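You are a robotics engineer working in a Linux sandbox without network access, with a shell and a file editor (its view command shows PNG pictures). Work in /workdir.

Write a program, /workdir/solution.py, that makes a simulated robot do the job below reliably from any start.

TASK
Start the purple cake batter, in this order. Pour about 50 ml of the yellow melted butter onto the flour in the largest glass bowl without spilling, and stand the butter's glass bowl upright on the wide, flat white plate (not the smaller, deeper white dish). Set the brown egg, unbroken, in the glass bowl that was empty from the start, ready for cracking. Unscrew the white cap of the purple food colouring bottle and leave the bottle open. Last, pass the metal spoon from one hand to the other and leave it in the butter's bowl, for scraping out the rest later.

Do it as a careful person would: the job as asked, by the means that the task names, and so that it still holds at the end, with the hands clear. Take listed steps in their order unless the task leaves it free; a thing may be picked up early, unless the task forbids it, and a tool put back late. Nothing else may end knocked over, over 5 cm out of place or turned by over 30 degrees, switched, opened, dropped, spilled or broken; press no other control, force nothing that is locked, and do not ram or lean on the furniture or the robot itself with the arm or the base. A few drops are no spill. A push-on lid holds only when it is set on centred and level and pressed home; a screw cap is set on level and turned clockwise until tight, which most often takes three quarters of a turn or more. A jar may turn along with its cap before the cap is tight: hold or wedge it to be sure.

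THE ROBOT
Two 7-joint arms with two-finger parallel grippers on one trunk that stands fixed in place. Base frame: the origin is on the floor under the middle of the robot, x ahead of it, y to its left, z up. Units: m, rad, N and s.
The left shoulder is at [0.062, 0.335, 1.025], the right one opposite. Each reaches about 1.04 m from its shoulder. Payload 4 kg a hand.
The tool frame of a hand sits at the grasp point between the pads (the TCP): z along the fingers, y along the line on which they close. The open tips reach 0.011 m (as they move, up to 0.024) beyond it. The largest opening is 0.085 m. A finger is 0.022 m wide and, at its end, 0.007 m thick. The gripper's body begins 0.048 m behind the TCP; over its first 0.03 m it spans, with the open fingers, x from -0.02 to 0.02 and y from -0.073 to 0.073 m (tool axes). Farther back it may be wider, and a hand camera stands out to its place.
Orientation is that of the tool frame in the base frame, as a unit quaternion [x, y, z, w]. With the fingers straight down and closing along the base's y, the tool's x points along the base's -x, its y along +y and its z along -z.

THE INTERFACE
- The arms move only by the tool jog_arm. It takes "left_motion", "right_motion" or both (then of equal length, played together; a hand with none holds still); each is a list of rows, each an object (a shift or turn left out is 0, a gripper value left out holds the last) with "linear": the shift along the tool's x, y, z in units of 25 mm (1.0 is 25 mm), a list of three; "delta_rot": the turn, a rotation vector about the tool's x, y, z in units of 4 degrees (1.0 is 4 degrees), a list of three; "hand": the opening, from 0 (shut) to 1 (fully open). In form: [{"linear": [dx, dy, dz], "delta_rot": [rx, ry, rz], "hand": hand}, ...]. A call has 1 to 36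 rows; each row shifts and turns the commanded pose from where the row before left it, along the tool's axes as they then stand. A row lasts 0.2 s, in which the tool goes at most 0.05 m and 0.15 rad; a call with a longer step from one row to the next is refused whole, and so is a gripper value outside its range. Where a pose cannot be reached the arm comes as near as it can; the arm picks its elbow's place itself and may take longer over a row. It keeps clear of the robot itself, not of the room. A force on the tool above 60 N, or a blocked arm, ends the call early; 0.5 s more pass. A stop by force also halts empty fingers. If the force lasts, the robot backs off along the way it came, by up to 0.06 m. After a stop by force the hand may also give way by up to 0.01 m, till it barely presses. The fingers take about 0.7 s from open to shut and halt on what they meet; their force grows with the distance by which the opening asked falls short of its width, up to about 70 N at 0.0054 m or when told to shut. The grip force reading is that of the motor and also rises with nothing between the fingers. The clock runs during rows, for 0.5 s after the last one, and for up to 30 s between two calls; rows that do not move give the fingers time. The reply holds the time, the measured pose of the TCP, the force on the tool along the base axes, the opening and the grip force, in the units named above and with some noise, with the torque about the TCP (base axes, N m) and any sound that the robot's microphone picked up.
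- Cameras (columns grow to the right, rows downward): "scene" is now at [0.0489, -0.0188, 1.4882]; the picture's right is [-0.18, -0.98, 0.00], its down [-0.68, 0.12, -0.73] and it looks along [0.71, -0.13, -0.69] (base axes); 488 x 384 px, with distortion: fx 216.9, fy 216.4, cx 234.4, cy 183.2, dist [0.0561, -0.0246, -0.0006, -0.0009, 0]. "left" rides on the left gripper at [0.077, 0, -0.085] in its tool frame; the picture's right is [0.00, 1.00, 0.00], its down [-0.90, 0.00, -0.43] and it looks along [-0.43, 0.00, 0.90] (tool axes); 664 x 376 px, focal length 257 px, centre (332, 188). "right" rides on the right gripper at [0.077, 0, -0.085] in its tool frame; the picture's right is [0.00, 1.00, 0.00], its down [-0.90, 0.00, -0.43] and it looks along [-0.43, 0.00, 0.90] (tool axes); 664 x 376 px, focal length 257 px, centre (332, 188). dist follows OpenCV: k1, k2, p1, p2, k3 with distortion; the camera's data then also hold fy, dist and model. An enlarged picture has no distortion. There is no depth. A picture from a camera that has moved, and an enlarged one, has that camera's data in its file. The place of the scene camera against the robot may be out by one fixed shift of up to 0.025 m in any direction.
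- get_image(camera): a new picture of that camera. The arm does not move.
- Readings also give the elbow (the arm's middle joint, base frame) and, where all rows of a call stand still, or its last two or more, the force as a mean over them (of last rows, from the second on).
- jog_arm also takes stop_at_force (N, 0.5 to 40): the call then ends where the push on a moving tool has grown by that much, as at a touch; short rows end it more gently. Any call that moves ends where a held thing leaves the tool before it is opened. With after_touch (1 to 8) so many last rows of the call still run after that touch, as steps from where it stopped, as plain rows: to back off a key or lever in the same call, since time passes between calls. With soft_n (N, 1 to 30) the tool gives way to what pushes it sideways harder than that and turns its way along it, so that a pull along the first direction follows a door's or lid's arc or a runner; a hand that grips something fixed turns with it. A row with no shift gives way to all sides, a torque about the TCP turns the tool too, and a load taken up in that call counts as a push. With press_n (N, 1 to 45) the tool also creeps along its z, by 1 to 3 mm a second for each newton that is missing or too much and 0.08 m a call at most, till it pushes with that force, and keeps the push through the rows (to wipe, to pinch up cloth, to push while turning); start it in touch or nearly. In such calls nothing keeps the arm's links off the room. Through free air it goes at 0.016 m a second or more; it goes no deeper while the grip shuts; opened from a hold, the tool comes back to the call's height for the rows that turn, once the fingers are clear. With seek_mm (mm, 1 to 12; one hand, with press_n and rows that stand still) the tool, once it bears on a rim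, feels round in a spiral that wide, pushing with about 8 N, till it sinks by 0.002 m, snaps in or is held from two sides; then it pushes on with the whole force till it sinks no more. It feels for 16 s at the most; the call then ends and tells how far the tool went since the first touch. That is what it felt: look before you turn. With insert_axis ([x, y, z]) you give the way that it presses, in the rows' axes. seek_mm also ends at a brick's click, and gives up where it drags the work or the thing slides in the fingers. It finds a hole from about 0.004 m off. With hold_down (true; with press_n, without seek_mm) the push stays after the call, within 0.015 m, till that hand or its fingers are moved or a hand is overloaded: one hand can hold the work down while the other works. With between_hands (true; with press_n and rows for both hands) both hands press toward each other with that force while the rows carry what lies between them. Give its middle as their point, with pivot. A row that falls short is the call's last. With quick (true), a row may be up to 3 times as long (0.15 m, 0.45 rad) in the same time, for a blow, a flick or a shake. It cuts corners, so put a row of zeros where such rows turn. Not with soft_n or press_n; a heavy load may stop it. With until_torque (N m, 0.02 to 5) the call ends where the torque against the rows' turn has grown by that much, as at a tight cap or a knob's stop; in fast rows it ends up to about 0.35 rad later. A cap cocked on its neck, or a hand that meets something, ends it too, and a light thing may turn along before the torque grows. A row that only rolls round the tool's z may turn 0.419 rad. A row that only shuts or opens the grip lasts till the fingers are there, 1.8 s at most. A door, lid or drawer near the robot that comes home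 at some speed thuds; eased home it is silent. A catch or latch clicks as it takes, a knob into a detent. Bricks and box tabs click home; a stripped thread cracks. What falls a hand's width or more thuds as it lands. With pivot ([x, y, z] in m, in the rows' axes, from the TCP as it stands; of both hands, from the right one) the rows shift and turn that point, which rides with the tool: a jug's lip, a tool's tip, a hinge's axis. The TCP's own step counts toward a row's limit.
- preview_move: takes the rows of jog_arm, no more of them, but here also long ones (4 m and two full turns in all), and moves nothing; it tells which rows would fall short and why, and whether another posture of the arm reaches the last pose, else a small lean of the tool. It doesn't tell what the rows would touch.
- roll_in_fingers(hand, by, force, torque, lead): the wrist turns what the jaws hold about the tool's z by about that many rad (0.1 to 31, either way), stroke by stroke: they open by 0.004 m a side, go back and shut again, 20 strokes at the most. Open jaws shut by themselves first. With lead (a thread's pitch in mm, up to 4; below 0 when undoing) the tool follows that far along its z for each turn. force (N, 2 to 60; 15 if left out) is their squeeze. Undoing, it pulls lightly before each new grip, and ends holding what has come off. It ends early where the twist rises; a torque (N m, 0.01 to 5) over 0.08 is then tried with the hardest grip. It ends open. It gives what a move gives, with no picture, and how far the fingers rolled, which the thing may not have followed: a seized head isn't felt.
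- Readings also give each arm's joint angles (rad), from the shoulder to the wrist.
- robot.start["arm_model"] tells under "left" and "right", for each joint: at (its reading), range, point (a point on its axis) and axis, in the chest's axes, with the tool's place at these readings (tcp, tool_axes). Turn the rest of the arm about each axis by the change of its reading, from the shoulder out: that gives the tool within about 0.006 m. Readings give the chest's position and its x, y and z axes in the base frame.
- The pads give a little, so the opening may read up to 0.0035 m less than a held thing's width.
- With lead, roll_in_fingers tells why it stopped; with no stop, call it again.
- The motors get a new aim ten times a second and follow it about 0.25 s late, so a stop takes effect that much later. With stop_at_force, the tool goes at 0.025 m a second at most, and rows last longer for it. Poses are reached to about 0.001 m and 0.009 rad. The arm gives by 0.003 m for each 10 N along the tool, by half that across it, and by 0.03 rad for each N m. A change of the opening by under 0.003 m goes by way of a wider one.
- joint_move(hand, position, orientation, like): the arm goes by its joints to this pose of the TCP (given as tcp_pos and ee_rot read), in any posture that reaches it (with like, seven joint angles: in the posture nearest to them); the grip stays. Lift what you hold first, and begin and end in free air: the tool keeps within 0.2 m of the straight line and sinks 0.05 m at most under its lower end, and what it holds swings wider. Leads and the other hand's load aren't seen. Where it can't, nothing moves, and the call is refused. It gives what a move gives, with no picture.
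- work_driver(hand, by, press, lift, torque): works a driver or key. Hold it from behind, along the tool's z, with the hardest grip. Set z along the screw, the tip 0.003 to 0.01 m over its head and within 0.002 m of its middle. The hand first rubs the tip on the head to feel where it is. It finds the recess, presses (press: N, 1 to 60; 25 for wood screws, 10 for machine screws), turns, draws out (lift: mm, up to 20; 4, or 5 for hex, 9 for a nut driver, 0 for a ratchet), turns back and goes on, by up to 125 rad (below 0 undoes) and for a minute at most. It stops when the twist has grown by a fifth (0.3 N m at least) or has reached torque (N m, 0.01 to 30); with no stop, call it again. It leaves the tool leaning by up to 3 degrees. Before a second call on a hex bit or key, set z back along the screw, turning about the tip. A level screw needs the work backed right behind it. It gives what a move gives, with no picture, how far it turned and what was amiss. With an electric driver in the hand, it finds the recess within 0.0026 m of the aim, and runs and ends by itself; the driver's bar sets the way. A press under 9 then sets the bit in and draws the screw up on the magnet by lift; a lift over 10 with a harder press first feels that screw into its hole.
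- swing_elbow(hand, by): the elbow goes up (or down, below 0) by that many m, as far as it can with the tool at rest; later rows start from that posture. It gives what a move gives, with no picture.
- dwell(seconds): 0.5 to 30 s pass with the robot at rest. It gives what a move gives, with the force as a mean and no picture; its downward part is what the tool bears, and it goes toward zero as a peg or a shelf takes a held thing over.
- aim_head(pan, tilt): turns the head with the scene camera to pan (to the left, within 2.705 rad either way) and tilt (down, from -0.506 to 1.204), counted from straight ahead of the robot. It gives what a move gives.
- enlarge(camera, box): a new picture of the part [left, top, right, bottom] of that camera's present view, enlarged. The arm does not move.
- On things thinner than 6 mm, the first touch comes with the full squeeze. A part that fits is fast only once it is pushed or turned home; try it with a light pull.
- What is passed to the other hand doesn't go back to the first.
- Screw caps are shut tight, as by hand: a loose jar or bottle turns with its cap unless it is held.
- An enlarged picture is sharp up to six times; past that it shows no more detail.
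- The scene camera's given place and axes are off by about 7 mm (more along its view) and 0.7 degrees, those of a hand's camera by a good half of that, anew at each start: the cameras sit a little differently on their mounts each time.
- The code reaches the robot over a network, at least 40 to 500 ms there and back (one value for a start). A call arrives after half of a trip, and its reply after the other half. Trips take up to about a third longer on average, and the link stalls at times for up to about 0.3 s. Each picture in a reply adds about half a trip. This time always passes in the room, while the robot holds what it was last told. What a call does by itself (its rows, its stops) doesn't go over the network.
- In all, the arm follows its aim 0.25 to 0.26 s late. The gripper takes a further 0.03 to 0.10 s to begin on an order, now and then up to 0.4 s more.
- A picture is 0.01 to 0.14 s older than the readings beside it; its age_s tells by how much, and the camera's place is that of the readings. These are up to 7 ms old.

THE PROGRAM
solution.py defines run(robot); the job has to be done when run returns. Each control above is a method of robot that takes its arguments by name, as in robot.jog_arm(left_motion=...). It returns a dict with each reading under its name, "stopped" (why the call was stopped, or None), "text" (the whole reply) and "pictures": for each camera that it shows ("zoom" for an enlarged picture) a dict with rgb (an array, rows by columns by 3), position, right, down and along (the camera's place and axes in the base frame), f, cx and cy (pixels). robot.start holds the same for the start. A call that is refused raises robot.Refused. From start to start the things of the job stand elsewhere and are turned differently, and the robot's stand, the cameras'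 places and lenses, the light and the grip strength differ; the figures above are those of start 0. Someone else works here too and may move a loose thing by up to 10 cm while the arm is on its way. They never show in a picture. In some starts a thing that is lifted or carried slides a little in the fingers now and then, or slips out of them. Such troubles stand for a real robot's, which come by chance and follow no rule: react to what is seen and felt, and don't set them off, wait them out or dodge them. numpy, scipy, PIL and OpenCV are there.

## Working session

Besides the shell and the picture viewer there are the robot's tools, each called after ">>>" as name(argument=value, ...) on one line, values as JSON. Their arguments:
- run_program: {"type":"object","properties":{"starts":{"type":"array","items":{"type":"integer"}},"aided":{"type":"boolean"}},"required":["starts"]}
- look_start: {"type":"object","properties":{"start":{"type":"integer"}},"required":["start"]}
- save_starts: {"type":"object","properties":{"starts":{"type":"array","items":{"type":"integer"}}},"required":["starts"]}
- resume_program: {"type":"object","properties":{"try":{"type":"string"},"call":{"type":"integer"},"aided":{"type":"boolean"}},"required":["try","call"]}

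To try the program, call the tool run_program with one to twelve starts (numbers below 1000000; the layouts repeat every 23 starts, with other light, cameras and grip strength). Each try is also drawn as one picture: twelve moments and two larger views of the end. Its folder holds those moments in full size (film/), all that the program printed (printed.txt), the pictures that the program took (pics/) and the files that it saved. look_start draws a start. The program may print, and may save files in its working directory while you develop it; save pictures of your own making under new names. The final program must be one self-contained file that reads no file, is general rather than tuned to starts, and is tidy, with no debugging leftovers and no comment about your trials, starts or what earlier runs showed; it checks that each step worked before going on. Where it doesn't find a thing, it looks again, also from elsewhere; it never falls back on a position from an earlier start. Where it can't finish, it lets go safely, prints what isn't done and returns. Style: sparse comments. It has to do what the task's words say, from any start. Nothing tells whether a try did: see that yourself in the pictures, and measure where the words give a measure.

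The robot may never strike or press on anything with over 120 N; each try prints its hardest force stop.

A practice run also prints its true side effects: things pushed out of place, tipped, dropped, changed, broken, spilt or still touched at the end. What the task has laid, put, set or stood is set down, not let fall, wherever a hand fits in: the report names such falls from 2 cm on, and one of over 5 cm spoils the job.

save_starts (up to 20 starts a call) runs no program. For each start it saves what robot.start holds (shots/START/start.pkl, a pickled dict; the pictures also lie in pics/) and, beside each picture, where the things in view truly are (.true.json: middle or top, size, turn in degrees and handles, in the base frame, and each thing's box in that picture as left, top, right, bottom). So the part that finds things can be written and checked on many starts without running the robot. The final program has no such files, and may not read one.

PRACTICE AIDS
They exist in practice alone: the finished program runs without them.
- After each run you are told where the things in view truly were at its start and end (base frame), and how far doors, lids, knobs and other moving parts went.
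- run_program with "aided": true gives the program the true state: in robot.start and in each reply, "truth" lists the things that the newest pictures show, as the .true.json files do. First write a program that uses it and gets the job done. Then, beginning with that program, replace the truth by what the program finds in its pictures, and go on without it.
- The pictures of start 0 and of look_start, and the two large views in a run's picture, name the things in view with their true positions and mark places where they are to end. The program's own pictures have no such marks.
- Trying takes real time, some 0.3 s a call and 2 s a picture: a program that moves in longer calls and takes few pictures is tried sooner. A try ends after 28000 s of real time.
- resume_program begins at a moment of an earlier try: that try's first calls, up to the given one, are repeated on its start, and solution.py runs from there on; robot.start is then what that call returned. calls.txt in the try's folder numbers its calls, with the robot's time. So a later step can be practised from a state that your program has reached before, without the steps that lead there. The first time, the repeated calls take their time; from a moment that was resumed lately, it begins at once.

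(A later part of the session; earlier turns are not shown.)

```bash
cd /workdir; sed -n '/=== set_egg/,/=== recover/p' runs/015_start379/log.txt | cut -c1-200 | sed -E 's/ q=.* F=/ F=/' | head -40;  echo; sed -n '/DRILL drop spoon/,$p' runs/015_start328/log.txt | cut -c1-200 | sed -E 's/ q=.* F=/ F=/' | head -60
```

```text
=== set_egg t=163.6 call 66 01:48:31
[67 grip] t=165.9 left p=[0.3006, 0.5509, 1.2003] F=[0.4, -0.1, 0.1] T=[-0.04, 0.0, 0.0] open=0.0751 gf=0.0 stop=None
  t=165.9 pic68 note egg scene False true [0.401, 0.113, 0.878] yaw -27.0 tilt 0
  t=165.9 pic69 note egg left True at [0.3997 0.1153 0.878 ] yaw 0 tilt 0.0 ERR [-1.3  2.3  0. ] true [0.401, 0.113, 0.878] yaw -27.0 tilt 0
PLAN left 27 4 0.0 1
  t=171.9 pic71 note egg left True at [0.4015 0.1125 0.878 ] yaw 0 tilt 0.0 ERR [ 0.5 -0.5  0. ] true [0.401, 0.113, 0.878] yaw -27.0 tilt 0
TAKE egg 0.12 True 0.0034 0.003
  t=174.8 pic73 note egg left True at [0.4017 0.1117 0.878 ] yaw 0 tilt 0.0 ERR [ 0.7 -1.3  0. ] true [0.401, 0.113, 0.878] yaw -27.0 tilt 0
TAKE egg 0.06 True 0.0008 0.001
[74 jog] t=180.1 left p=[0.4014, 0.1111, 0.8859] F=[-0.2, 1.1, -0.6] T=[-0.04, 0.01, -0.01] open=0.0751 gf=0.1 stop=None
  t=180.1 pic75 note egg left True at [0.4017 0.1117 0.878 ] yaw 0 tilt 0.0 ERR [ 0.7 -1.3  0. ] true [0.401, 0.113, 0.878] yaw -27.0 tilt 0
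TAKE egg 0 True 0.0 0.0
[76 grip] t=182.3 left p=[0.4014, 0.1112, 0.8858] F=[-0.1, 0.4, -0.6] T=[0.0, 0.01, 0.01] open=0.0554 gf=0.1 stop=None
[77 grip] t=184.0 left p=[0.4014, 0.1112, 0.8858] F=[0.2, 0.4, 0.0] T=[-0.02, -0.02, 0.01] open=0.0523 gf=0.1 stop=None
[78 grip] t=185.2 left p=[0.4014, 0.1112, 0.8858] F=[0.5, -0.1, -0.3] T=[-0.01, 0.0, -0.01] open=0.0493 gf=0.1 stop=None
[79 grip] t=186.9 left p=[0.4014, 0.1112, 0.8858] F=[-0.4, -0.3, 0.1] T=[0.0, -0.02, -0.02] open=0.0466 gf=0.1 stop=None
[80 grip] t=188.2 left p=[0.4014, 0.1112, 0.8858] F=[-0.8, 0.0, 0.2] T=[-0.03, 0.03, 0.0] open=0.0423 gf=0.5 stop=None
[81 grip] t=189.6 left p=[0.4014, 0.1112, 0.8859] F=[-0.3, -0.3, 0.0] T=[-0.01, 0.01, 0.02] open=0.0423 gf=21.7 stop=None
DRILL drop egg
[84 grip] t=194.4 left p=[0.4014, 0.1117, 0.9075] F=[0.4, -0.8, -0.3] T=[-0.01, 0.0, -0.01] open=0.0574 gf=0.2 stop=None
[86 grip] t=197.7 left p=[0.4014, 0.1117, 0.9075] F=[0.3, -0.7, 0.0] T=[0.0, -0.02, 0.0] open=0.0394 gf=0.0 stop=None
  t=197.7 pic87 note empty scene False true [0.632, 0.375, 0.88] yaw 24.0 tilt 0
PLAN left 11 4 0.06 3
Trying to set the egg in the empty bowl: the egg slipped out
=== recover t=203.0 call 88 01:50:04
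=== set_egg t=208.1 call 91 01:50:10
  t=208.1 pic92 note empty scene True at [0.6321 0.3747 0.88  ] yaw 0 tilt 0.0 ERR [ 0.1 -0.3  0. ] true [0.632, 0.375, 0.88] yaw 24.0 tilt 0
  t=208.1 pic93 note egg scene False true [5.773, -0.004, -60.007] yaw -104.0 tilt 105
  t=208.1 pic94 note egg left False true [5.773, -0.004, -60.007] yaw -104.0 tilt 105
PLAN left 1 1 0.39 1
  t=214.0 pic96 note egg scene False true [5.773, -0.004, -60.007] yaw -104.0 tilt 105
  t=214.0 pic99 note egg scene False true [5.773, -0.004, -60.007] yaw -104.0 tilt 105
PLAN left 4 4 0.17 1
  t=220.6 pic101 note egg left False true [5.773, -0.004, -60.007] yaw -104.0 tilt 105
PLAN left 4 4 0.2 1
  t=225.3 pic103 note egg left False true [5.773, -0.004, -60.007] yaw -104.0 tilt 105
PLAN left 4 4 0.39 1
  t=229.4 pic105 note egg left False true [5.773, -0.004, -60.007] yaw -104.0 tilt 105
PLAN left 4 4 0.44 1
  t=232.9 pic107 note egg left False true [5.773, -0.004, -60.007] yaw -104.0 tilt 105

DRILL drop spoon
[249 grip] t=524.8 right p=[0.4393, -0.0675, 1.0154] F=[0.1, 0.5, -0.5] T=[-0.04, 0.03, -0.02] open=0.0844 gf=0.9 stop=None
[251 grip] t=528.6 right p=[0.4393, -0.0674, 1.0154] F=[0.7, 0.8, 0.4] T=[0.02, -0.01, -0.01] open=0.0 gf=42.8 stop=None
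=== leave_spoon t=528.6 call 251 01:56:26
Trying to leave the spoon in the butter's bowl: the spoon slipped out
=== recover t=528.6 call 251 01:56:26
[252 grip] t=530.2 left p=[0.3008, 0.5509, 1.1978] F=[-0.2, 0.0, 0.2] T=[0.0, -0.01, 0.01] open=0.06 gf=0.0 stop=None
[253 grip] t=531.8 right p=[0.4393, -0.0674, 1.0154] F=[0.1, 0.3, 1.0] T=[-0.03, 0.0, -0.05] open=0.0249 gf=0.0 stop=None
=== leave_spoon t=531.8 call 253 01:56:29
[254 grip] t=533.1 right p=[0.4393, -0.0674, 1.0154] F=[0.0, 0.6, 0.4] T=[-0.02, -0.01, 0.01] open=0.0347 gf=0.2 stop=None
  t=533.1 pic255 note spoon scene True at [0.4398 0.0184 0.8593] yaw 95 tilt 0.0 ERR [-0.2  3.4  0.3] true [0.44, 0.015, 0.859] yaw 96.0 tilt 0
PLAN right 12 12 3.55 1
  t=538.4 pic257 note spoon right True at [0.4393 0.0203 0.8593] yaw 96 tilt 0.0 ERR [-0.7  5.3  0.3] true [0.44, 0.015, 0.859] yaw 96.0 tilt 0
TAKE spoon 0.12 True 0.0029 0.028
  t=541.2 pic259 note spoon right True at [0.4394 0.0211 0.8593] yaw 96 tilt 0.0 ERR [-0.6  6.1  0.3] true [0.44, 0.015, 0.859] yaw 96.0 tilt 0
TAKE spoon 0.06 True 0.0008 0.001
[260 jog] t=545.5 right p=[0.448, -0.0623, 0.879] F=[-0.2, -0.4, 0.0] T=[0.01, 0.0, 0.0] open=0.0347 gf=0.1 stop=None
  t=545.5 pic261 note spoon right True at [0.4395 0.0221 0.8593] yaw 96 tilt 0.0 ERR [-0.5  7.1  0.3] true [0.44, 0.015, 0.859] yaw 96.0 tilt 0
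TAKE spoon 0 True 0.001 0.006
[262 grip] t=548.2 right p=[0.4483, -0.0624, 0.8787] F=[-0.4, 0.2, -0.6] T=[0.0, 0.02, 0.02] open=0.0 gf=43.8 stop=stopped in row 1 (right hand): t
Trying to leave the spoon in the butter's bowl: the right hand missed the spoon
=== recover t=548.2 call 262 01:56:44
[263 grip] t=549.9 left p=[0.3008, 0.5509, 1.1978] F=[0.4, -0.8, -0.3] T=[0.02, 0.0, 0.02] open=0.0848 gf=0.0 stop=None
[264 grip] t=551.5 right p=[0.4483, -0.0624, 0.8788] F=[0.1, 0.4, 0.4] T=[0.0, -0.03, -0.01] open=0.0245 gf=0.1 stop=None
=== leave_spoon t=553.6 call 265 01:56:48
[266 grip] t=555.0 right p=[0.45, -0.0803, 0.947] F=[0.6, 0.2, 0.9] T=[0.01, 0.01, -0.01] open=0.0348 gf=0.0 stop=None
  t=555.0 pic267 note spoon scene True at [0.4387 0.0184 0.8593] yaw 94 tilt 0.0 ERR [-0.3  3.4  0.3] true [0.439, 0.015, 0.859] yaw 95.0 tilt 0
PLAN right 12 12 3.62 3
  t=562.4 pic269 note spoon right True at [0.4389 0.0178 0.8593] yaw 95 tilt 0.0 ERR [-0.1  2.8  0.3] true [0.439, 0.015, 0.859] yaw 95.0 tilt 0
TAKE spoon 0.12 True 0.0023 0.025
  t=565.1 pic271 note spoon right True at [0.4382 0.0181 0.8593] yaw 95 tilt 0.0 ERR [-0.8  3.1  0.3] true [0.439, 0.015, 0.859] yaw 95.0 tilt 0
TAKE spoon 0.06 True 0.0011 0.005
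[272 jog] t=569.5 right p=[0.4454, -0.0655, 0.8786] F=[0.1, 0.9, -0.2] T=[0.03, 0.02, 0.0] open=0.0348 gf=0.0 stop=None
  t=569.5 pic273 note spoon right False true [0.439, 0.015, 0.859] yaw 95.0 tilt 0
TAKE spoon 0 False 0.0 0.0
[274 grip] t=571.7 right p=[0.4456, -0.0655, 0.8791] F=[0.3, -0.4, 0.9] T=[0.03, -0.02, -0.02] open=0.0002 gf=43.9 stop=None
Trying to leave the spoon in the butter's bowl: the right hand missed the spoon
=== recover t=571.7 call 274 01:57:06
[275 grip] t=572.8 left p=[0.3008, 0.5509, 1.1978] F=[-0.3, 0.2, -0.1] T=[0.03, 0.04, 0.04] open=0.0848 gf=0.1 stop=None
[276 grip] t=574.5 right p=[0.4456, -0.0655, 0.8791] F=[0.5, 0.8, -0.3] T=[0.0, 0.0, -0.02] open=0.0246 gf=0.0 stop=None
=== leave_spoon t=576.6 call 277 01:57:10
[278 grip] t=578.0 right p=[0.4471, -0.0833, 0.9467] F=[0.0, -0.4, 0.0] T=[0.01, -0.01, 0.0] open=0.0346 gf=0.0 stop=None
  t=578.0 pic279 note spoon scene True at [0.4387 0.0185 0.8593] yaw 94 tilt 0.0 ERR [-0.3  3.5  0.3] true [0.439, 0.015, 0.859] yaw 95.0 tilt 0
PLAN right 12 12 3.66 4
  t=585.9 pic281 note spoon right True at [0.4384 0.0204 0.8593] yaw 95 tilt 0.0 ERR [-0.6  5.4  0.3] true [0.439, 0.015, 0.859] yaw 95.0 tilt 0
TAKE spoon 0.12 True 0.003 0.03
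  t=588.8 pic283 note spoon right True at [0.4383 0.0208 0.8593] yaw 95 tilt 0.0 ERR [-0.7  5.8  0.3] true [0.439, 0.015, 0.859] yaw 95.0 tilt 0
TAKE spoon 0.06 True 0.0005 0.003
[284 jog] t=593.0 right p=[0.4463, -0.0628, 0.879] F=[0.3, 0.4, 0.0] T=[-0.01, 0.01, -0.02] open=0.0346 gf=0.1 stop=None
  t=593.0 pic285 note spoon right True at [0.4383 0.0226 0.8593] yaw 95 tilt 0.0 ERR [-0.7  7.6  0.3] true [0.439, 0.015, 0.859] yaw 95.0 tilt 0
TAKE spoon 0 True 0.0018 0.006
[286 grip] t=595.3 right p=[0.4463, -0.0629, 0.8793] F=[-0.1, -0.4, 0.1] T=[0.02, 0.0, -0.02] open=0.0 gf=44.2 stop=None
Trying to leave the spoon in the butter's bowl: the right hand missed the spoon
=== recover t=595.3 call 286 01:57:27
[287 grip] t=596.5 left p=[0.3008, 0.5509, 1.1978] F=[-0.3, -0.3, 0.7] T=[-0.05, 0.0, 0.04] open=0.0848 gf=0.1 stop=None
[288 grip] t=598.0 right p=[0.4464, -0.0629, 0.8794] F=[-0.2, -0.3, 0.9] T=[-0.01, 0.03, 0.02] open=0.0246 gf=0.1 stop=None
=== give_up t=600.1 call 289 01:57:31
PLAN right 1 1 2.39 3
Not done: leave the spoon in the butter's bowl
```

```bash
cd /workdir; for r in runs/01[0-4]_*; do echo -n "$(grep -E '^(FIRST|BUTTER)' $r/log.txt | awk '{printf "%.0f ",$2}')| "; done; echo; for r in 253 328; do sed -n '/=== set_egg/,/=== recover/p' runs/015_start$r/log.txt | grep -E "grip|missed" | cut -c1-200 | sed -E 's/ p=.* open=/ open=/' | head -9; done;  sed -n '/=== pour_butter/,/=== stand/p' runs/015_start328/log.txt | cut -c1-200 | sed -E 's/ q=.* F=/ F=/'
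```

```text
80 35 | 82 36 | 80 29 | 76 29 | 80 33 | 78 27 | 77 30 | 83 34 | 73 27 | 82 32 | 78 30 | 69 19 | | 80 81 34 | 79 79 33 | 79 79 31 | 79 72 31 | 78 73 29 | 80 80 33 | 79 81 31 | 81 80 33 | 78 75 30 | 80 81 30 | 79 82 29 | 79 78 32 | 81 81 81 30 | 81 81 81 33 | 81 81 81 31 | 79 79 79 29 | 80 83 31 | 79 78 29 | 79 80 31 | 80 80 27 | 79 78 32 | 80 81 31 | 
[68 grip] t=142.3 left open=0.075 gf=0.2 stop=None
[76 grip] t=152.6 left open=0.0554 gf=0.1 stop=None
[77 grip] t=153.9 left open=0.0524 gf=0.1 stop=None
[78 grip] t=155.2 left open=0.049 gf=0.0 stop=None
[79 grip] t=156.6 left open=0.0463 gf=0.0 stop=None
[80 grip] t=157.8 left open=0.0425 gf=0.1 stop=None
[81 grip] t=159.2 left open=0.039 gf=0.1 stop=None
[82 grip] t=160.4 left open=0.0363 gf=0.0 stop=None
[83 grip] t=161.8 left open=0.0331 gf=0.0 stop=None
[68 grip] t=167.2 left open=0.0752 gf=0.2 stop=None
[76 grip] t=181.6 left open=0.0551 gf=0.1 stop=None
[77 grip] t=182.7 left open=0.0525 gf=0.0 stop=None
[78 grip] t=184.3 left open=0.0492 gf=0.0 stop=None
[79 grip] t=186.7 left open=0.0465 gf=0.1 stop=None
[80 grip] t=188.4 left open=0.0425 gf=0.0 stop=None
[81 grip] t=189.5 left open=0.039 gf=0.1 stop=None
[82 grip] t=190.7 left open=0.0362 gf=0.1 stop=None
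[83 grip] t=192.4 left open=0.0332 gf=0.1 stop=None
=== pour_butter t=67.7 call 26 01:41:50
[27 grip] t=88.9 right p=[0.3002, -0.5515, 1.1999] F=[-0.4, -0.4, 0.2] T=[0.0, -0.01, 0.04] open=0.0357 gf=0.1 stop=None
  t=88.9 pic28 note butter scene True at [ 0.6678 -0.1958  0.8788] yaw 0 tilt 0.0 ERR [-0.2  0.2  0.8] true [0.668, -0.196, 0.878] yaw 179.0 tilt 0
PLAN right 18 4 0.0 1
  t=94.4 pic30 note butter right True at [ 0.6678 -0.196   0.8788] yaw 0 tilt 0.0 ERR [-0.2 -0.   0.8] true [0.668, -0.196, 0.878] yaw 179.0 tilt 0
TAKE butter 0.12 True 0.0002 0.0
  t=97.2 pic32 note butter right True at [ 0.6675 -0.1956  0.8788] yaw 0 tilt 0.0 ERR [-0.5  0.4  0.8] true [0.668, -0.196, 0.878] yaw 179.0 tilt 0
TAKE butter 0.06 True 0.0005 0.001
[33 jog] t=101.7 right p=[0.6797, -0.2549, 0.9089] F=[0.7, 0.2, 0.7] T=[0.03, 0.04, 0.02] open=0.0357 gf=0.1 stop=None
  t=101.7 pic34 note butter right True at [ 0.6674 -0.1958  0.8788] yaw 0 tilt 0.0 ERR [-0.6  0.2  0.8] true [0.668, -0.196, 0.878] yaw 179.0 tilt 0
TAKE butter 0 True 0.0002 0.0
[35 grip] t=104.2 right p=[0.6808, -0.2544, 0.9104] F=[-1.0, 1.5, 2.3] T=[0.25, -0.07, 0.01] open=0.0052 gf=52.9 stop=None
FIRST 78.1288336598482
  t=104.2 pic36 note butter right True at [ 0.6715 -0.1955  0.8788] yaw 0 tilt 0.0 ERR [-0.5  0.5 -0.2] true [0.672, -0.196, 0.879] yaw 176.0 tilt 1
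  t=108.0 pic38 note butter right True at [ 0.6712 -0.1937  0.9266] yaw -0 tilt 1.6 ERR [-0.8  1.3 -0.4] true [0.672, -0.195, 0.927] yaw 175.0 tilt 2
BUTTER 70.320925401882
  t=110.7 pic42 note mixing scene True at [ 0.7137 -0.0016  0.8953] yaw 0 tilt 0.0 ERR [0.7 0.4 0.3] true [0.713, -0.002, 0.895] yaw -97.0 tilt 0
PLAN right 21 9 0.47 3
  t=118.1 pic44 note butter right True at [0.7614 0.0425 0.9977] yaw 34 tilt 21.9 ERR [-1.6 -0.5 -0.3] true [0.763, 0.043, 0.998] yaw -150.0 tilt 22
  t=118.1 pic45 note mixing scene True at [ 0.7138 -0.0017  0.8953] yaw 0 tilt 0.0 ERR [0.8 0.3 0.3] true [0.713, -0.002, 0.895] yaw -97.0 tilt 0
PLAN right 6 6 0.99 3
  t=139.4 pic51 note butter right True at [ 0.6715 -0.194   0.9491] yaw 35 tilt 0.2 ERR [-1.5  0.   0.1] true [0.673, -0.194, 0.949] yaw -149.0 tilt 0
BUTTER 29.417395592899286
=== stand_bowl t=142.1 call 54 01:47:52
```

```bash
cd /workdir; sed -n '/DRILL drop cap/,/DRILL drop spoon/p' runs/015_start303/log.txt | cut -c1-210 | sed -E 's/ F=.* open=/ open=/; s/ at \[.*ERR/ ERR/' | grep -v "^TAKE.* 0.1 \|^TAKE.* 0.06 " | head -110
```

```text
DRILL drop cap
[159 grip] t=279.2 right p=[0.5747, -0.133, 0.9891] q=[0.164, 0.654, -0.387, 1.161, 0.234, 1.37, -0.003] open=0.0378 gf=0.1 stop=None
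[161 grip] t=282.0 right p=[0.5747, -0.1331, 0.9893] q=[0.164, 0.654, -0.387, 1.159, 0.234, 1.37, -0.003] open=0.0001 gf=49.6 stop=None
=== lay_cap t=282.0 call 161 01:50:49
PLAN right 32 10 4.41 3
Trying to open the bottle: the cap slipped out
=== recover t=286.1 call 162 01:50:58
[163 grip] t=287.1 left p=[0.5661, -0.1307, 0.9037] q=[-1.766, -0.997, -2.51, 1.923, -0.581, -0.737, -0.276] open=0.0576 gf=0.1 stop=None
[165 grip] t=290.1 right p=[0.6459, -0.2544, 0.9157] q=[-0.047, 0.806, -0.367, 1.114, 0.271, 1.269, 0.225] open=0.0249 gf=0.1 stop=None
=== open_bottle t=291.9 call 166 01:51:05
PLAN left 1 1 1.01 3
PLAN right 1 1 0.86 1
  t=303.3 pic170 note bottle scene True ERR [-0.1  1.  -0.1] true [0.574, -0.134, 0.898] yaw -36.0 tilt 0
  t=303.3 pic172 note bottle scene True ERR [-0.4  1.1 -0.1] true [0.574, -0.134, 0.898] yaw -36.0 tilt 0
[173 grip] t=304.8 left p=[0.3002, 0.549, 1.1993] q=[-1.836, 0.798, -2.372, 1.532, -2.325, -1.89, 2.59] open=0.0704 gf=0.1 stop=None
  t=304.8 pic174 note bottle scene True ERR [-0.4  1.1 -0.1] true [0.574, -0.134, 0.898] yaw -36.0 tilt 0
PLAN left 24 24 4.08 swing
  t=316.8 pic177 note bottle left True ERR [-0.2  0.5 -0.1] true [0.574, -0.134, 0.898] yaw -36.0 tilt 0
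  t=318.7 pic179 note bottle left True ERR [ 0.3 -0.  -0.1] true [0.574, -0.134, 0.898] yaw -36.0 tilt 0
[180 jog] t=322.1 left p=[0.5642, -0.1312, 0.9001] q=[1.051, 0.901, 0.059, 1.937, -0.745, -1.028, 0.178] open=0.0704 gf=0.0 stop=None
  t=322.1 pic181 note bottle left True ERR [19.1 -5.7 -0.1] true [0.574, -0.134, 0.898] yaw -36.0 tilt 0
TAKE bottle 0 True 0.0197 0.0
  t=324.5 pic183 note bottle left True ERR [ 0.3  0.2 -0.1] true [0.574, -0.134, 0.898] yaw -36.0 tilt 0
PLAN left 24 24 2.09 1
  t=326.1 pic185 note bottle left True ERR [-0.1  0.4 -0.1] true [0.574, -0.134, 0.898] yaw -36.0 tilt 0
  t=327.8 pic187 note bottle left True ERR [ 0.1 -0.1 -0.1] true [0.574, -0.134, 0.898] yaw -36.0 tilt 0
[188 jog] t=331.0 left p=[0.564, -0.1312, 0.8994] q=[1.059, 0.908, 0.07, 1.939, -0.742, -1.037, 0.168] open=0.0704 gf=0.1 stop=None
  t=331.0 pic189 note bottle left True ERR [19.7 -5.6 -0.1] true [0.574, -0.134, 0.898] yaw -36.0 tilt 0
TAKE bottle 0 True 0.0203 0.0
  t=333.2 pic191 note bottle left True ERR [-0.4  0.4 -0.1] true [0.574, -0.134, 0.898] yaw -36.0 tilt 0
PLAN left 24 24 2.11 1
  t=334.7 pic193 note bottle left True ERR [-0.6  0.3 -0.1] true [0.574, -0.134, 0.898] yaw -36.0 tilt 0
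  t=336.4 pic195 note bottle left True ERR [ 0.2 -0.  -0.1] true [0.574, -0.134, 0.898] yaw -36.0 tilt 0
[196 jog] t=339.9 left p=[0.5646, -0.1313, 0.8994] q=[1.058, 0.901, 0.075, 1.939, -0.735, -1.018, 0.164] open=0.0704 gf=0.0 stop=None
  t=339.9 pic197 note bottle left True ERR [19.1 -5.5 -0.1] true [0.574, -0.134, 0.898] yaw -36.0 tilt 0
TAKE bottle 0 True 0.0196 0.0
  t=342.4 pic199 note bottle left True ERR [-0.1  0.3 -0.1] true [0.574, -0.134, 0.898] yaw -36.0 tilt 0
PLAN left 24 24 2.21 1
  t=343.9 pic201 note bottle left True ERR [-0.2  0.4 -0.1] true [0.574, -0.134, 0.898] yaw -36.0 tilt 0
  t=345.7 pic203 note bottle left True ERR [-0.1 -0.  -0.1] true [0.574, -0.134, 0.898] yaw -36.0 tilt 0
[204 jog] t=349.0 left p=[0.5628, -0.13, 0.8984] q=[1.058, 0.908, 0.068, 1.946, -0.733, -1.04, 0.159] open=0.0704 gf=0.2 stop=None
  t=349.0 pic205 note bottle left True ERR [20.1 -6.1 -0.1] true [0.574, -0.134, 0.898] yaw -36.0 tilt 0
TAKE bottle 0 True 0.0211 0.0
  t=351.2 pic207 note bottle left True ERR [-0.1  0.2 -0.1] true [0.574, -0.134, 0.898] yaw -36.0 tilt 0
PLAN left 24 24 1.89 1
  t=352.7 pic209 note bottle left True ERR [-0.1  0.2 -0.1] true [0.574, -0.134, 0.898] yaw -36.0 tilt 0
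  t=354.4 pic211 note bottle left True ERR [ 0.3  0.1 -0.1] true [0.574, -0.134, 0.898] yaw -36.0 tilt 0
[212 jog] t=357.9 left p=[0.5651, -0.131, 0.9005] q=[1.049, 0.902, 0.058, 1.937, -0.744, -1.033, 0.178] open=0.0704 gf=0.0 stop=None
  t=357.9 pic213 note bottle left True ERR [18.6 -5.8 -0.1] true [0.574, -0.134, 0.898] yaw -36.0 tilt 0
TAKE bottle 0 True 0.0192 0.0
Trying to open the bottle: the bottle could not be reached
=== recover t=360.3 call 214 01:52:43
[215 grip] t=361.3 left p=[0.4749, -0.0986, 0.9281] q=[1.183, 0.787, 0.012, 2.18, -0.867, -1.171, 0.133] open=0.0852 gf=0.1 stop=None
[217 grip] t=364.5 right p=[0.2978, -0.5494, 1.2006] q=[-0.766, -0.162, 0.113, 1.555, -0.145, 1.492, 0.569] open=0.0498 gf=0.1 stop=None
=== open_bottle t=364.5 call 217 01:52:48
PLAN left 1 1 3.47 swing
  t=375.1 pic221 note bottle scene True ERR [-0.3  1.  -0.1] true [0.574, -0.134, 0.898] yaw -36.0 tilt 0
  t=375.1 pic223 note bottle scene True ERR [-0.3  1.  -0.1] true [0.574, -0.134, 0.898] yaw -36.0 tilt 0
[224 grip] t=376.7 left p=[0.3002, 0.55, 1.1991] q=[-0.901, -0.152, 0.003, 1.55, -0.168, 1.494, 0.597] open=0.0705 gf=0.0 stop=None
  t=376.7 pic225 note bottle scene True ERR [-0.4  1.1 -0.1] true [0.574, -0.134, 0.898] yaw -36.0 tilt 0
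PLAN left 24 24 3.24 3
   text 226 ['the left forearm leant on something, up to 16 N']
  t=385.1 pic227 note bottle left True ERR [-0.1  0.5 -0.1] true [0.574, -0.134, 0.898] yaw -36.0 tilt 0
  t=387.0 pic229 note bottle left True ERR [ 0.2  0.2 -0.1] true [0.574, -0.134, 0.898] yaw -36.0 tilt 0
[230 jog] t=390.3 left p=[0.5663, -0.1293, 0.8996] q=[-1.784, -0.995, -2.538, 1.923, -0.597, -0.749, -0.253] open=0.0705 gf=0.1 stop=None
  t=390.3 pic231 note bottle left True ERR [18.6 -6.2 -0.1] true [0.574, -0.134, 0.898] yaw -36.0 tilt 0
TAKE bottle 0 True 0.0194 0.0
  t=392.7 pic233 note bottle left True ERR [-0.3  0.4 -0.1] true [0.574, -0.134, 0.898] yaw -36.0 tilt 0
PLAN left 24 24 1.7 1
  t=394.1 pic235 note bottle left True ERR [ 0.   0.3 -0.1] true [0.574, -0.134, 0.898] yaw -36.0 tilt 0
  t=395.9 pic237 note bottle left True ERR [ 0.3 -0.1 -0.1] true [0.574, -0.134, 0.898] yaw -36.0 tilt 0
[238 jog] t=399.4 left p=[0.5641, -0.1301, 0.899] q=[-1.78, -0.997, -2.532, 1.93, -0.578, -0.756, -0.269] open=0.0705 gf=0.0 stop=None
  t=399.4 pic239 note bottle left True ERR [19.2 -5.6 -0.1] true [0.574, -0.134, 0.898] yaw -36.0 tilt 0
TAKE bottle 0 True 0.0197 0.0
  t=401.7 pic241 note bottle left True ERR [-0.1  0.3 -0.1] true [0.574, -0.134, 0.898] yaw -36.0 tilt 0
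PLAN left 24 24 2.42 1
  t=404.2 pic243 note bottle left True ERR [-0.   0.6 -0.1] true [0.574, -0.134, 0.898] yaw -36.0 tilt 0
  t=405.9 pic245 note bottle left True ERR [-0.1  0.1 -0.1] true [0.574, -0.134, 0.898] yaw -36.0 tilt 0
[246 jog] t=409.3 left p=[0.5641, -0.1335, 0.9006] q=[-1.733, -1.014, -2.574, 1.789, -1.072, -0.675, 0.101] open=0.0705 gf=0.0 stop=None
  t=409.3 pic247 note bottle left False true [0.574, -0.134, 0.898] yaw -36.0 tilt 0
TAKE bottle 0 False 0.0 0.0
[248 grip] t=411.1 left p=[0.5639, -0.1335, 0.9005] q=[-1.731, -1.014, -2.574, 1.789, -1.072, -0.675, 0.101] open=0.033 gf=61.7 stop=None
[249 grip] t=412.3 right p=[0.2978, -0.5494, 1.2006] q=[-0.766, -0.162, 0.113, 1.555, -0.145, 1.492, 0.569] open=0.0398 gf=0.0 stop=None
PLAN right 12 12 -0.52 1
[251 jog] t=418.7 right p=[0.575, -0.1347, 0.9586] q=[0.12, 0.686, -0.459, 1.227, 0.295, 1.292, -1.616] open=0.0398 gf=0.0 stop=None
[252 grip] t=419.9 right p=[0.5752, -0.135, 0.9588] q=[0.12, 0.686, -0.459, 1.227, 0.295, 1.292, -1.614] open=0.0261 gf=61.9 stop=None
[254 grip] t=424.9 right p=[0.5732, -0.1359, 0.9584] q=[-0.056, 0.784, -0.864, 1.232, 0.581, 1.368, -0.061] open=0.0382 gf=0.0 stop=None
[256 grip] t=429.6 right p=[0.5729, -0.1352, 0.9591] q=[0.126, 0.682, -0.449, 1.229, 0.286, 1.295, -1.614] open=0.0236 gf=61.6 stop=None
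[258 jog] t=435.9 right p=[0.5747, -0.1372, 0.9701] q=[-0.049, 0.78, -0.864, 1.194, 0.574, 1.412, -0.035] open=0.0233 gf=61.3 stop=None
=== lay_cap t=437.1 call 259 01:54:29
PLAN right 32 5 5.02 3
PUT cap 0.0022589196955187306 0.004473542807192159
[262 jog] t=442.9 right p=[0.6445, -0.2532, 0.8865] q=[-0.229, 0.939, -0.81, 1.155, 0.646, 1.299, 0.171] open=0.0233 gf=62.2 stop=None
[263 jog] t=445.2 right p=[0.6452, -0.2528, 0.8739] q=[-0.234, 0.96, -0.824, 1.168, 0.672, 1.279, 0.154] open=0.0233 gf=61.5 stop=stopped in row 9 (right hand): the forc
TOUCH True -0.0005387294365452044 stopped in row 9 (right hand): the force on the tool changed by as much as was asked; the commanded pose now lies on the row's line, as far along as the tool got
[264 grip] t=446.4 right p=[0.6452, -0.2528, 0.8739] q=[-0.234, 0.96, -0.824, 1.168, 0.672, 1.279, 0.154] open=0.0454 gf=0.2 stop=None
PLAN right 1 1 0.8 1
[267 grip] t=452.9 left p=[0.5635, -0.1334, 0.9005] q=[-1.728, -1.016, -2.569, 1.791, -1.07, -0.674, 0.098] open=0.0702 gf=0.1 stop=None
PLAN left 1 1 2.61 swing
  t=465.0 pic272 note bottle scene True ERR [-0.2  0.5 -0.1] true [0.572, -0.135, 0.898] yaw -25.0 tilt 0
=== pass_spoon t=465.0 call 273 01:55:07
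[274 grip] t=466.6 left p=[0.2999, 0.5501, 1.1998] q=[-0.958, -0.148, -0.044, 1.543, -0.173, 1.504, 0.609] open=0.0356 gf=0.1 stop=None
  t=466.6 pic275 note spoon scene True ERR [ 0.7  1.8 -0.1] true [0.479, -0.022, 0.859] yaw 112.0 tilt 0
PLAN left 12 5 0.63 1
  t=471.2 pic277 note spoon left True ERR [-0.8  1.7 -0.1] true [0.479, -0.022, 0.859] yaw 112.0 tilt 0
TAKE spoon 0.12 True 0.0019 0.037
  t=473.2 pic279 note spoon left True ERR [-1.1  2.5 -0.1] true [0.479, -0.022, 0.859] yaw 112.0 tilt 0
[280 jog] t=476.7 left p=[0.4732, -0.0101, 0.8755] q=[0.284, 0.824, -0.756, 1.414, 0.588, 1.136, 0.047] open=0.0356 gf=0.1 stop=None
  t=476.7 pic281 note spoon left False true [0.531, 0.052, 0.859] yaw 98.0 tilt 0
TAKE spoon 0 False 0.0 0.0
```

```bash
cd /workdir/dev; ls; wc -l src/*.py; cat src/a_geom.py src/b_rig.py
```

```text
build.py
clutter1.pkl
clutter10.pkl
clutter2.pkl
clutter5.pkl
clutter8.pkl
dbg.py
e0.py
e1.py
e2.py
e3.py
e4.py
e5.py
e6.py
e7.py
e8.py
errs.py
m.png
m1.png
m1.txt
m2.png
m2.txt
mock.py
mont.py
o1.txt
o2.txt
replay.py
sol.py
src
src_v1
src_v2
sumup.sh
t1.py
t10.py
t11.py
t12.py
t13.py
t14.py
t15.py
t2.py
t3.py
t4.py
t5.py
t6.py
t7.py
t8.py
t9.py
truth.py
vis.py
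  220 src/a_geom.py
  106 src/b_rig.py
  249 src/c_view.py
  322 src/d_things.py
  260 src/e_bench.py
  607 src/f_job.py
 1764 total
"""Start the cake batter: pour the butter, place the egg, open the colouring, hand over the spoon."""
import itertools
from dataclasses import dataclass
from functools import cached_property

import cv2
import numpy as np
from scipy import ndimage
from scipy.optimize import least_squares
from scipy.spatial.distance import cdist
from scipy.spatial.transform import Rotation

X, Y, Z = np.eye(3)
HANDS = ("left", "right")
SIDE = {"left": 1, "right": -1}
OTHER = {"left": "right", "right": "left"}
deg = np.radians


class Trouble(Exception):
    """A step that could not be done."""


# ---------------------------------------------------------------- geometry

def unit(v):
    v = np.asarray(v, float)
    return v / np.linalg.norm(v)


def norm(v):
    return float(np.linalg.norm(v))


def heading(angle):
    return np.array([np.cos(angle), np.sin(angle), 0.0])


def bearing(v):
    return float(np.arctan2(v[1], v[0]))


def at_height(p, z):
    return np.array([p[0], p[1], z])


def turn(vector):
    return cv2.Rodrigues(np.asarray(vector, float))[0]


def turn_of(matrix):
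    return Rotation.from_matrix(matrix).as_rotvec()


def angle_between(a, b):
    return float(np.arccos(np.clip(unit(a) @ unit(b), -1, 1)))


def axes(z, x):
    """Rotation with this z axis and its x axis as near to x as can be."""
    z = unit(z)
    x = unit(x - (x @ z) * z)
    return np.column_stack([x, np.cross(z, x), z])


def downward(yaw, lean=0.0):
    """Fingers down, camera side toward yaw; lean swings the fingertips toward the camera side."""
    return axes(-Z * np.cos(lean) + heading(yaw) * np.sin(lean), heading(yaw) * np.cos(lean) + Z * np.sin(lean))


@dataclass
class Pose:
    p: np.ndarray
    R: np.ndarray

    def __matmul__(self, other):
        return Pose(self.p + self.R @ other.p, self.R @ other.R)

    def inverse(self):
        return Pose(-self.R.T @ self.p, self.R.T)

    def apply(self, points):
        return np.asarray(points) @ self.R.T + self.p

    def place(self, spheres):
        return np.column_stack([self.apply(spheres[:, :3]), spheres[:, 3]])

    def shifted(self, by):
        return Pose(self.p + by, self.R)

    def backed(self, distance):
        return self.shifted(-distance * self.R[:, 2])

    def raised_to(self, z):
        return Pose(at_height(self.p, z), self.R)

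    def turned(self, vector, about=None):
        about = self.p if about is None else about
        R = turn(vector)
        return Pose(about + R @ (self.p - about), R @ self.R)

    def toward(self, other, share):
        return Pose(self.p + share * (other.p - self.p), self.R @ turn(share * turn_of(self.R.T @ other.R)))

    def gap(self, other):
        return norm(other.p - self.p), norm(turn_of(self.R.T @ other.R))


def upright(point, z, yaw=0.0):
    return Pose(at_height(point, z), turn(yaw * Z))


def clearance(spheres, others):
    """The least room between two sets of spheres, each given as rows of x, y, z and radius."""
    return float((cdist(spheres[:, :3], others[:, :3]) - spheres[:, 3:] - others[:, 3]).min(initial=1.0))


def beads(start, end, radius, count):
    return np.column_stack([np.linspace(start, end, count), np.full(count, radius)])


def sample_path(poses, step, step_angle, ease=0):
    """Poses along a polyline, at most one step apart, gathering and losing speed over `ease` rows."""
    lengths = [max(d / step, a / step_angle, 1e-6) for d, a in (u.gap(v) for u, v in zip(poses, poses[1:]))]
    marks = np.concatenate([[0], np.cumsum(lengths)])
    for count in itertools.count(max(1, int(np.ceil(marks[-1] - 1e-3)))):
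        rows = np.arange(1, count + 1)
        speeds = np.minimum(1, np.minimum(rows, rows[::-1]) / (ease + 1))
        if speeds.sum() >= marks[-1] - 1e-3:
            break
    path = []
    for s in np.cumsum(speeds) / speeds.sum() * marks[-1]:
        k = min(np.searchsorted(marks, s, side="right") - 1, len(lengths) - 1)
        path.append(poses[k].toward(poses[k + 1], (s - marks[k]) / lengths[k]))
    return path


class Chain:
    """Kinematics of one arm."""

    def __init__(self, model, chest):
        self.q0 = np.array(model["at"])
        self.low, self.high = np.array(model["range"]).T
        self.points = chest.apply(model["point"])
        self.axes = np.array(model["axis"]) @ chest.R.T
        self.axes /= np.linalg.norm(self.axes, axis=1, keepdims=True)
        tool = np.array(model["tool_axes"])
        self.tool = chest @ Pose(np.array(model["tcp"]), axes(tool[2], tool[0]))
        self.shoulder = self.points[1]
        self.sense = np.sign(self.axes[0, 2])

    def forward(self, q):
        R, t = np.eye(3), np.zeros(3)
        points, directions = np.empty((7, 3)), np.empty((7, 3))
        for i in range(7):
            points[i], directions[i] = R @ self.points[i] + t, R @ self.axes[i]
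            step = turn(directions[i] * (q[i] - self.q0[i]))
            R, t = step @ R, step @ (t - points[i]) + points[i]
        return Pose(t, R) @ self.tool, points, directions

    def solve(self, goal, q):
        """Joint angles near q that reach the goal, or None."""
        q = np.array(q, float)
        for _ in range(15):
            pose, points, directions = self.forward(q)
            error = np.concatenate([goal.p - pose.p, 0.3 * turn_of(goal.R @ pose.R.T)])
            if norm(error) < 0.0015:
                return q
            J = np.vstack([np.cross(directions, pose.p - points).T, 0.3 * directions.T])
            dq = J.T @ np.linalg.solve(J @ J.T + 4e-4 * np.eye(6), error)
            q = np.clip(q + dq * min(1, 0.5 / (np.abs(dq).max() + 1e-9)), self.low, self.high)
        return None

    def links(self, q):
        """Spheres along the upper arm and the forearm."""
        points = self.forward(q)[1]
        return np.vstack([beads(points[1], points[3], 0.055, 9)[2:], beads(points[3], points[5], 0.052, 8)])

    def margin(self, q):
        """Room left to the joints' limits and to a stretched elbow, in rad."""
        return float(min((q - self.low).min(), (self.high - q).min(), q[3] - 0.15))

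    def span(self, pose):
        """From the shoulder to the wrist."""
        return pose.backed(norm(self.tool.p - self.points[5])).p - self.shoulder

    def postures(self, goal):
        """Elbow-up postures that reach the goal, one for each way of the wrist."""
        upper, lower = norm(self.points[3] - self.points[1]), norm(self.points[5] - self.points[3])
        span = self.span(goal)
        reach = norm(span)
        if not abs(upper - lower) + 0.05 < reach < upper + lower:
            return []
        bend = np.arccos((reach ** 2 - upper ** 2 - lower ** 2) / (2 * upper * lower))
        slope = np.arccos(span[2] / reach) - np.arcsin(lower * np.sin(bend) / reach)
        q = np.array([self.sense * bearing(span), slope, 0, bend, 0, 0, 0])
        straight, _, directions = self.forward(q)
        forearm = straight.R[:, 2]
        found = []
        for sign in (1, -1):
            pivot = sign * np.cross(forearm, goal.R[:, 2]) + 1e-6 * directions[5]
            q[4] = np.arctan2(np.cross(directions[5], pivot) @ directions[4], directions[5] @ pivot)
            q[5], q[6] = sign * angle_between(forearm, goal.R[:, 2]), 0
            bent, _, bent_directions = self.forward(q)
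            q[6] = turn_of(goal.R @ bent.R.T) @ bent_directions[6]
            solved = self.solve(goal, np.clip(q, self.low, self.high))
            if solved is not None:
                found.append(solved)
        return found

    def track(self, q, poses):
        """Joint angles along a path of poses, or None where it leaves the arm's reach."""
        track = []
        for pose in poses:
            following = self.solve(pose, q)
            if following is None or np.abs(following - q).max() > 1.0:
                return None
            q = following
            track.append(q)
        return track


# ---------------------------------------------------------------- the robot

FULL_OPENING = 0.085
ROW_SHIFT, ROW_TURN = 0.025, deg(4)
TRUNK = np.vstack([beads([0.02, -0.3, 0.93], [0.02, 0.3, 0.93], 0.11, 9), beads([-0.04, 0, 1.1], [-0.04, 0, 1.5], 0.13, 5)])


def hand_spheres(width):
    """The hand at this opening, with its camera and wrist, in the tool frame."""
    half, tip = width / 2, np.interp(width, [0, 0.042, 0.065, 0.085], [0.024, 0.022, 0.0175, 0.011])
    side = np.array([[x, half + 0.005, tip - z, 0.0075] for x in (-0.005, 0.005) for z in (0.007, 0.016, 0.025, 0.034)]
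                    + [[0, half + 0.013, tip - 0.046, 0.016], [0, half + 0.027, tip - 0.051, 0.017],
                       [0, 0.6 * half + 0.039, -0.048, 0.018], [0, 0.25 * half + 0.049, -0.068, 0.018],
                       [0, 0.55 * half + 0.013, -0.05, 0.019], [0, 0.03, -0.08, 0.025], [0.058, 0.025, -0.151, 0.028]])
    middle = [[0, 0, -0.075, 0.03], [-0.04, 0, -0.1, 0.026], [0.082, 0, -0.097, 0.021], [0.055, 0, -0.11, 0.018]]
    return np.vstack([side, side * [1, -1, 1, 1], middle, beads(-0.115 * Z, -0.155 * Z, 0.042, 3), beads(-0.19 * Z, -0.31 * Z, 0.047, 5)])


class Rig:
    """The robot's controls in terms of poses."""

    def __init__(self, robot):
        self.robot = robot
        self.state = dict(robot.start)
        chest = Pose(np.array(self.state["chest position"]), np.array(self.state["chest axes"]).T)
        self.chain = {hand: Chain(self.state["arm_model"][hand], chest) for hand in HANDS}
        self.asked = dict.fromkeys(HANDS, FULL_OPENING)

    def call(self, name, **arguments):
        try:
            reply = getattr(self.robot, name)(**arguments)
        except self.robot.Refused as refusal:
            raise Trouble(f"{name} was refused: {refusal}") from refusal
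        self.state.update(reply)
        return reply

    def pose(self, hand):
        return Pose(np.array(self.state[hand + "_tcp_pos"]), Rotation.from_quat(self.state[hand + "_ee_rot"]).as_matrix())

    def joints(self, hand):
        return np.array(self.state[hand + "_joint angles"])

    def opening(self, hand):
        return self.state[hand + "_opening"]

    def squeeze(self, hand):
        return self.state[hand + "_grip_force"]

    def gripping(self, hand):
        return self.opening(hand) > self.asked[hand] + 0.0005 and self.squeeze(hand) > 3

    def away(self, hand, point):
        """The heading from the hand's shoulder to a point."""
        return bearing(point - self.chain[hand].shoulder)

    def jog(self, hand, rows, **options):
        return self.call("jog_arm", **{hand + "_motion": rows}, **options)["stopped"]

    def glide(self, hand, *goals, speed=0.2, spin=0.65, ease=1, **options):
        """Goes through the poses on straight lines; returns why the robot stopped early, if it did."""
        path = [self.pose(hand)]
        path += sample_path([*path, *goals], 0.2 * speed, 0.2 * spin, ease)
        steps = [a.inverse() @ b for a, b in zip(path, path[1:])]
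        rows = [{"linear": (s.p / ROW_SHIFT).tolist(), "delta_rot": (turn_of(s.R) / ROW_TURN).tolist()} for s in steps]
        for first in range(0, len(rows), 36):
            stopped = self.jog(hand, rows[first:first + 36], **options)
            if stopped:
                return stopped
        return None

    def move(self, hand, *goals, **options):
        """A glide that has to arrive."""
        for _ in range(2):
            stopped = self.glide(hand, *goals, **options)
            shift, twist = self.pose(hand).gap(goals[-1])
            if stopped or shift > 0.03 or twist > 0.2:
                break
            if shift < 0.0035 and twist < 0.03:
                return
            goals = goals[-1:]
        raise Trouble(f"the {hand} hand did not arrive: {stopped or 'it fell short'}")

    def feel(self, hand, goal, force, speed=0.01):
        """Creeps toward the goal; tells whether the hand met something."""
        return bool(self.glide(hand, goal, speed=speed, ease=0, stop_at_force=force))

    def grip(self, hand, width):
        self.asked[hand] = width
        self.jog(hand, [{"hand": float(np.clip(width / FULL_OPENING, 0, 1))}])

    def pinch(self, hand, width):
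        """Closes from this width in small steps till the fingers hold lightly."""
        for _ in range(10):
            self.grip(hand, width)
            if self.squeeze(hand) > 8:
                return
            width -= 0.0031 if self.squeeze(hand) < 1.5 else 0.0013

    def wait(self, seconds):
        self.call("dwell", seconds=seconds)

    def swing(self, hand, goal, like):
        self.call("joint_move", hand=hand, position=goal.p.tolist(),
                  orientation=Rotation.from_matrix(goal.R).as_quat().tolist(), like=list(map(float, like)))
```

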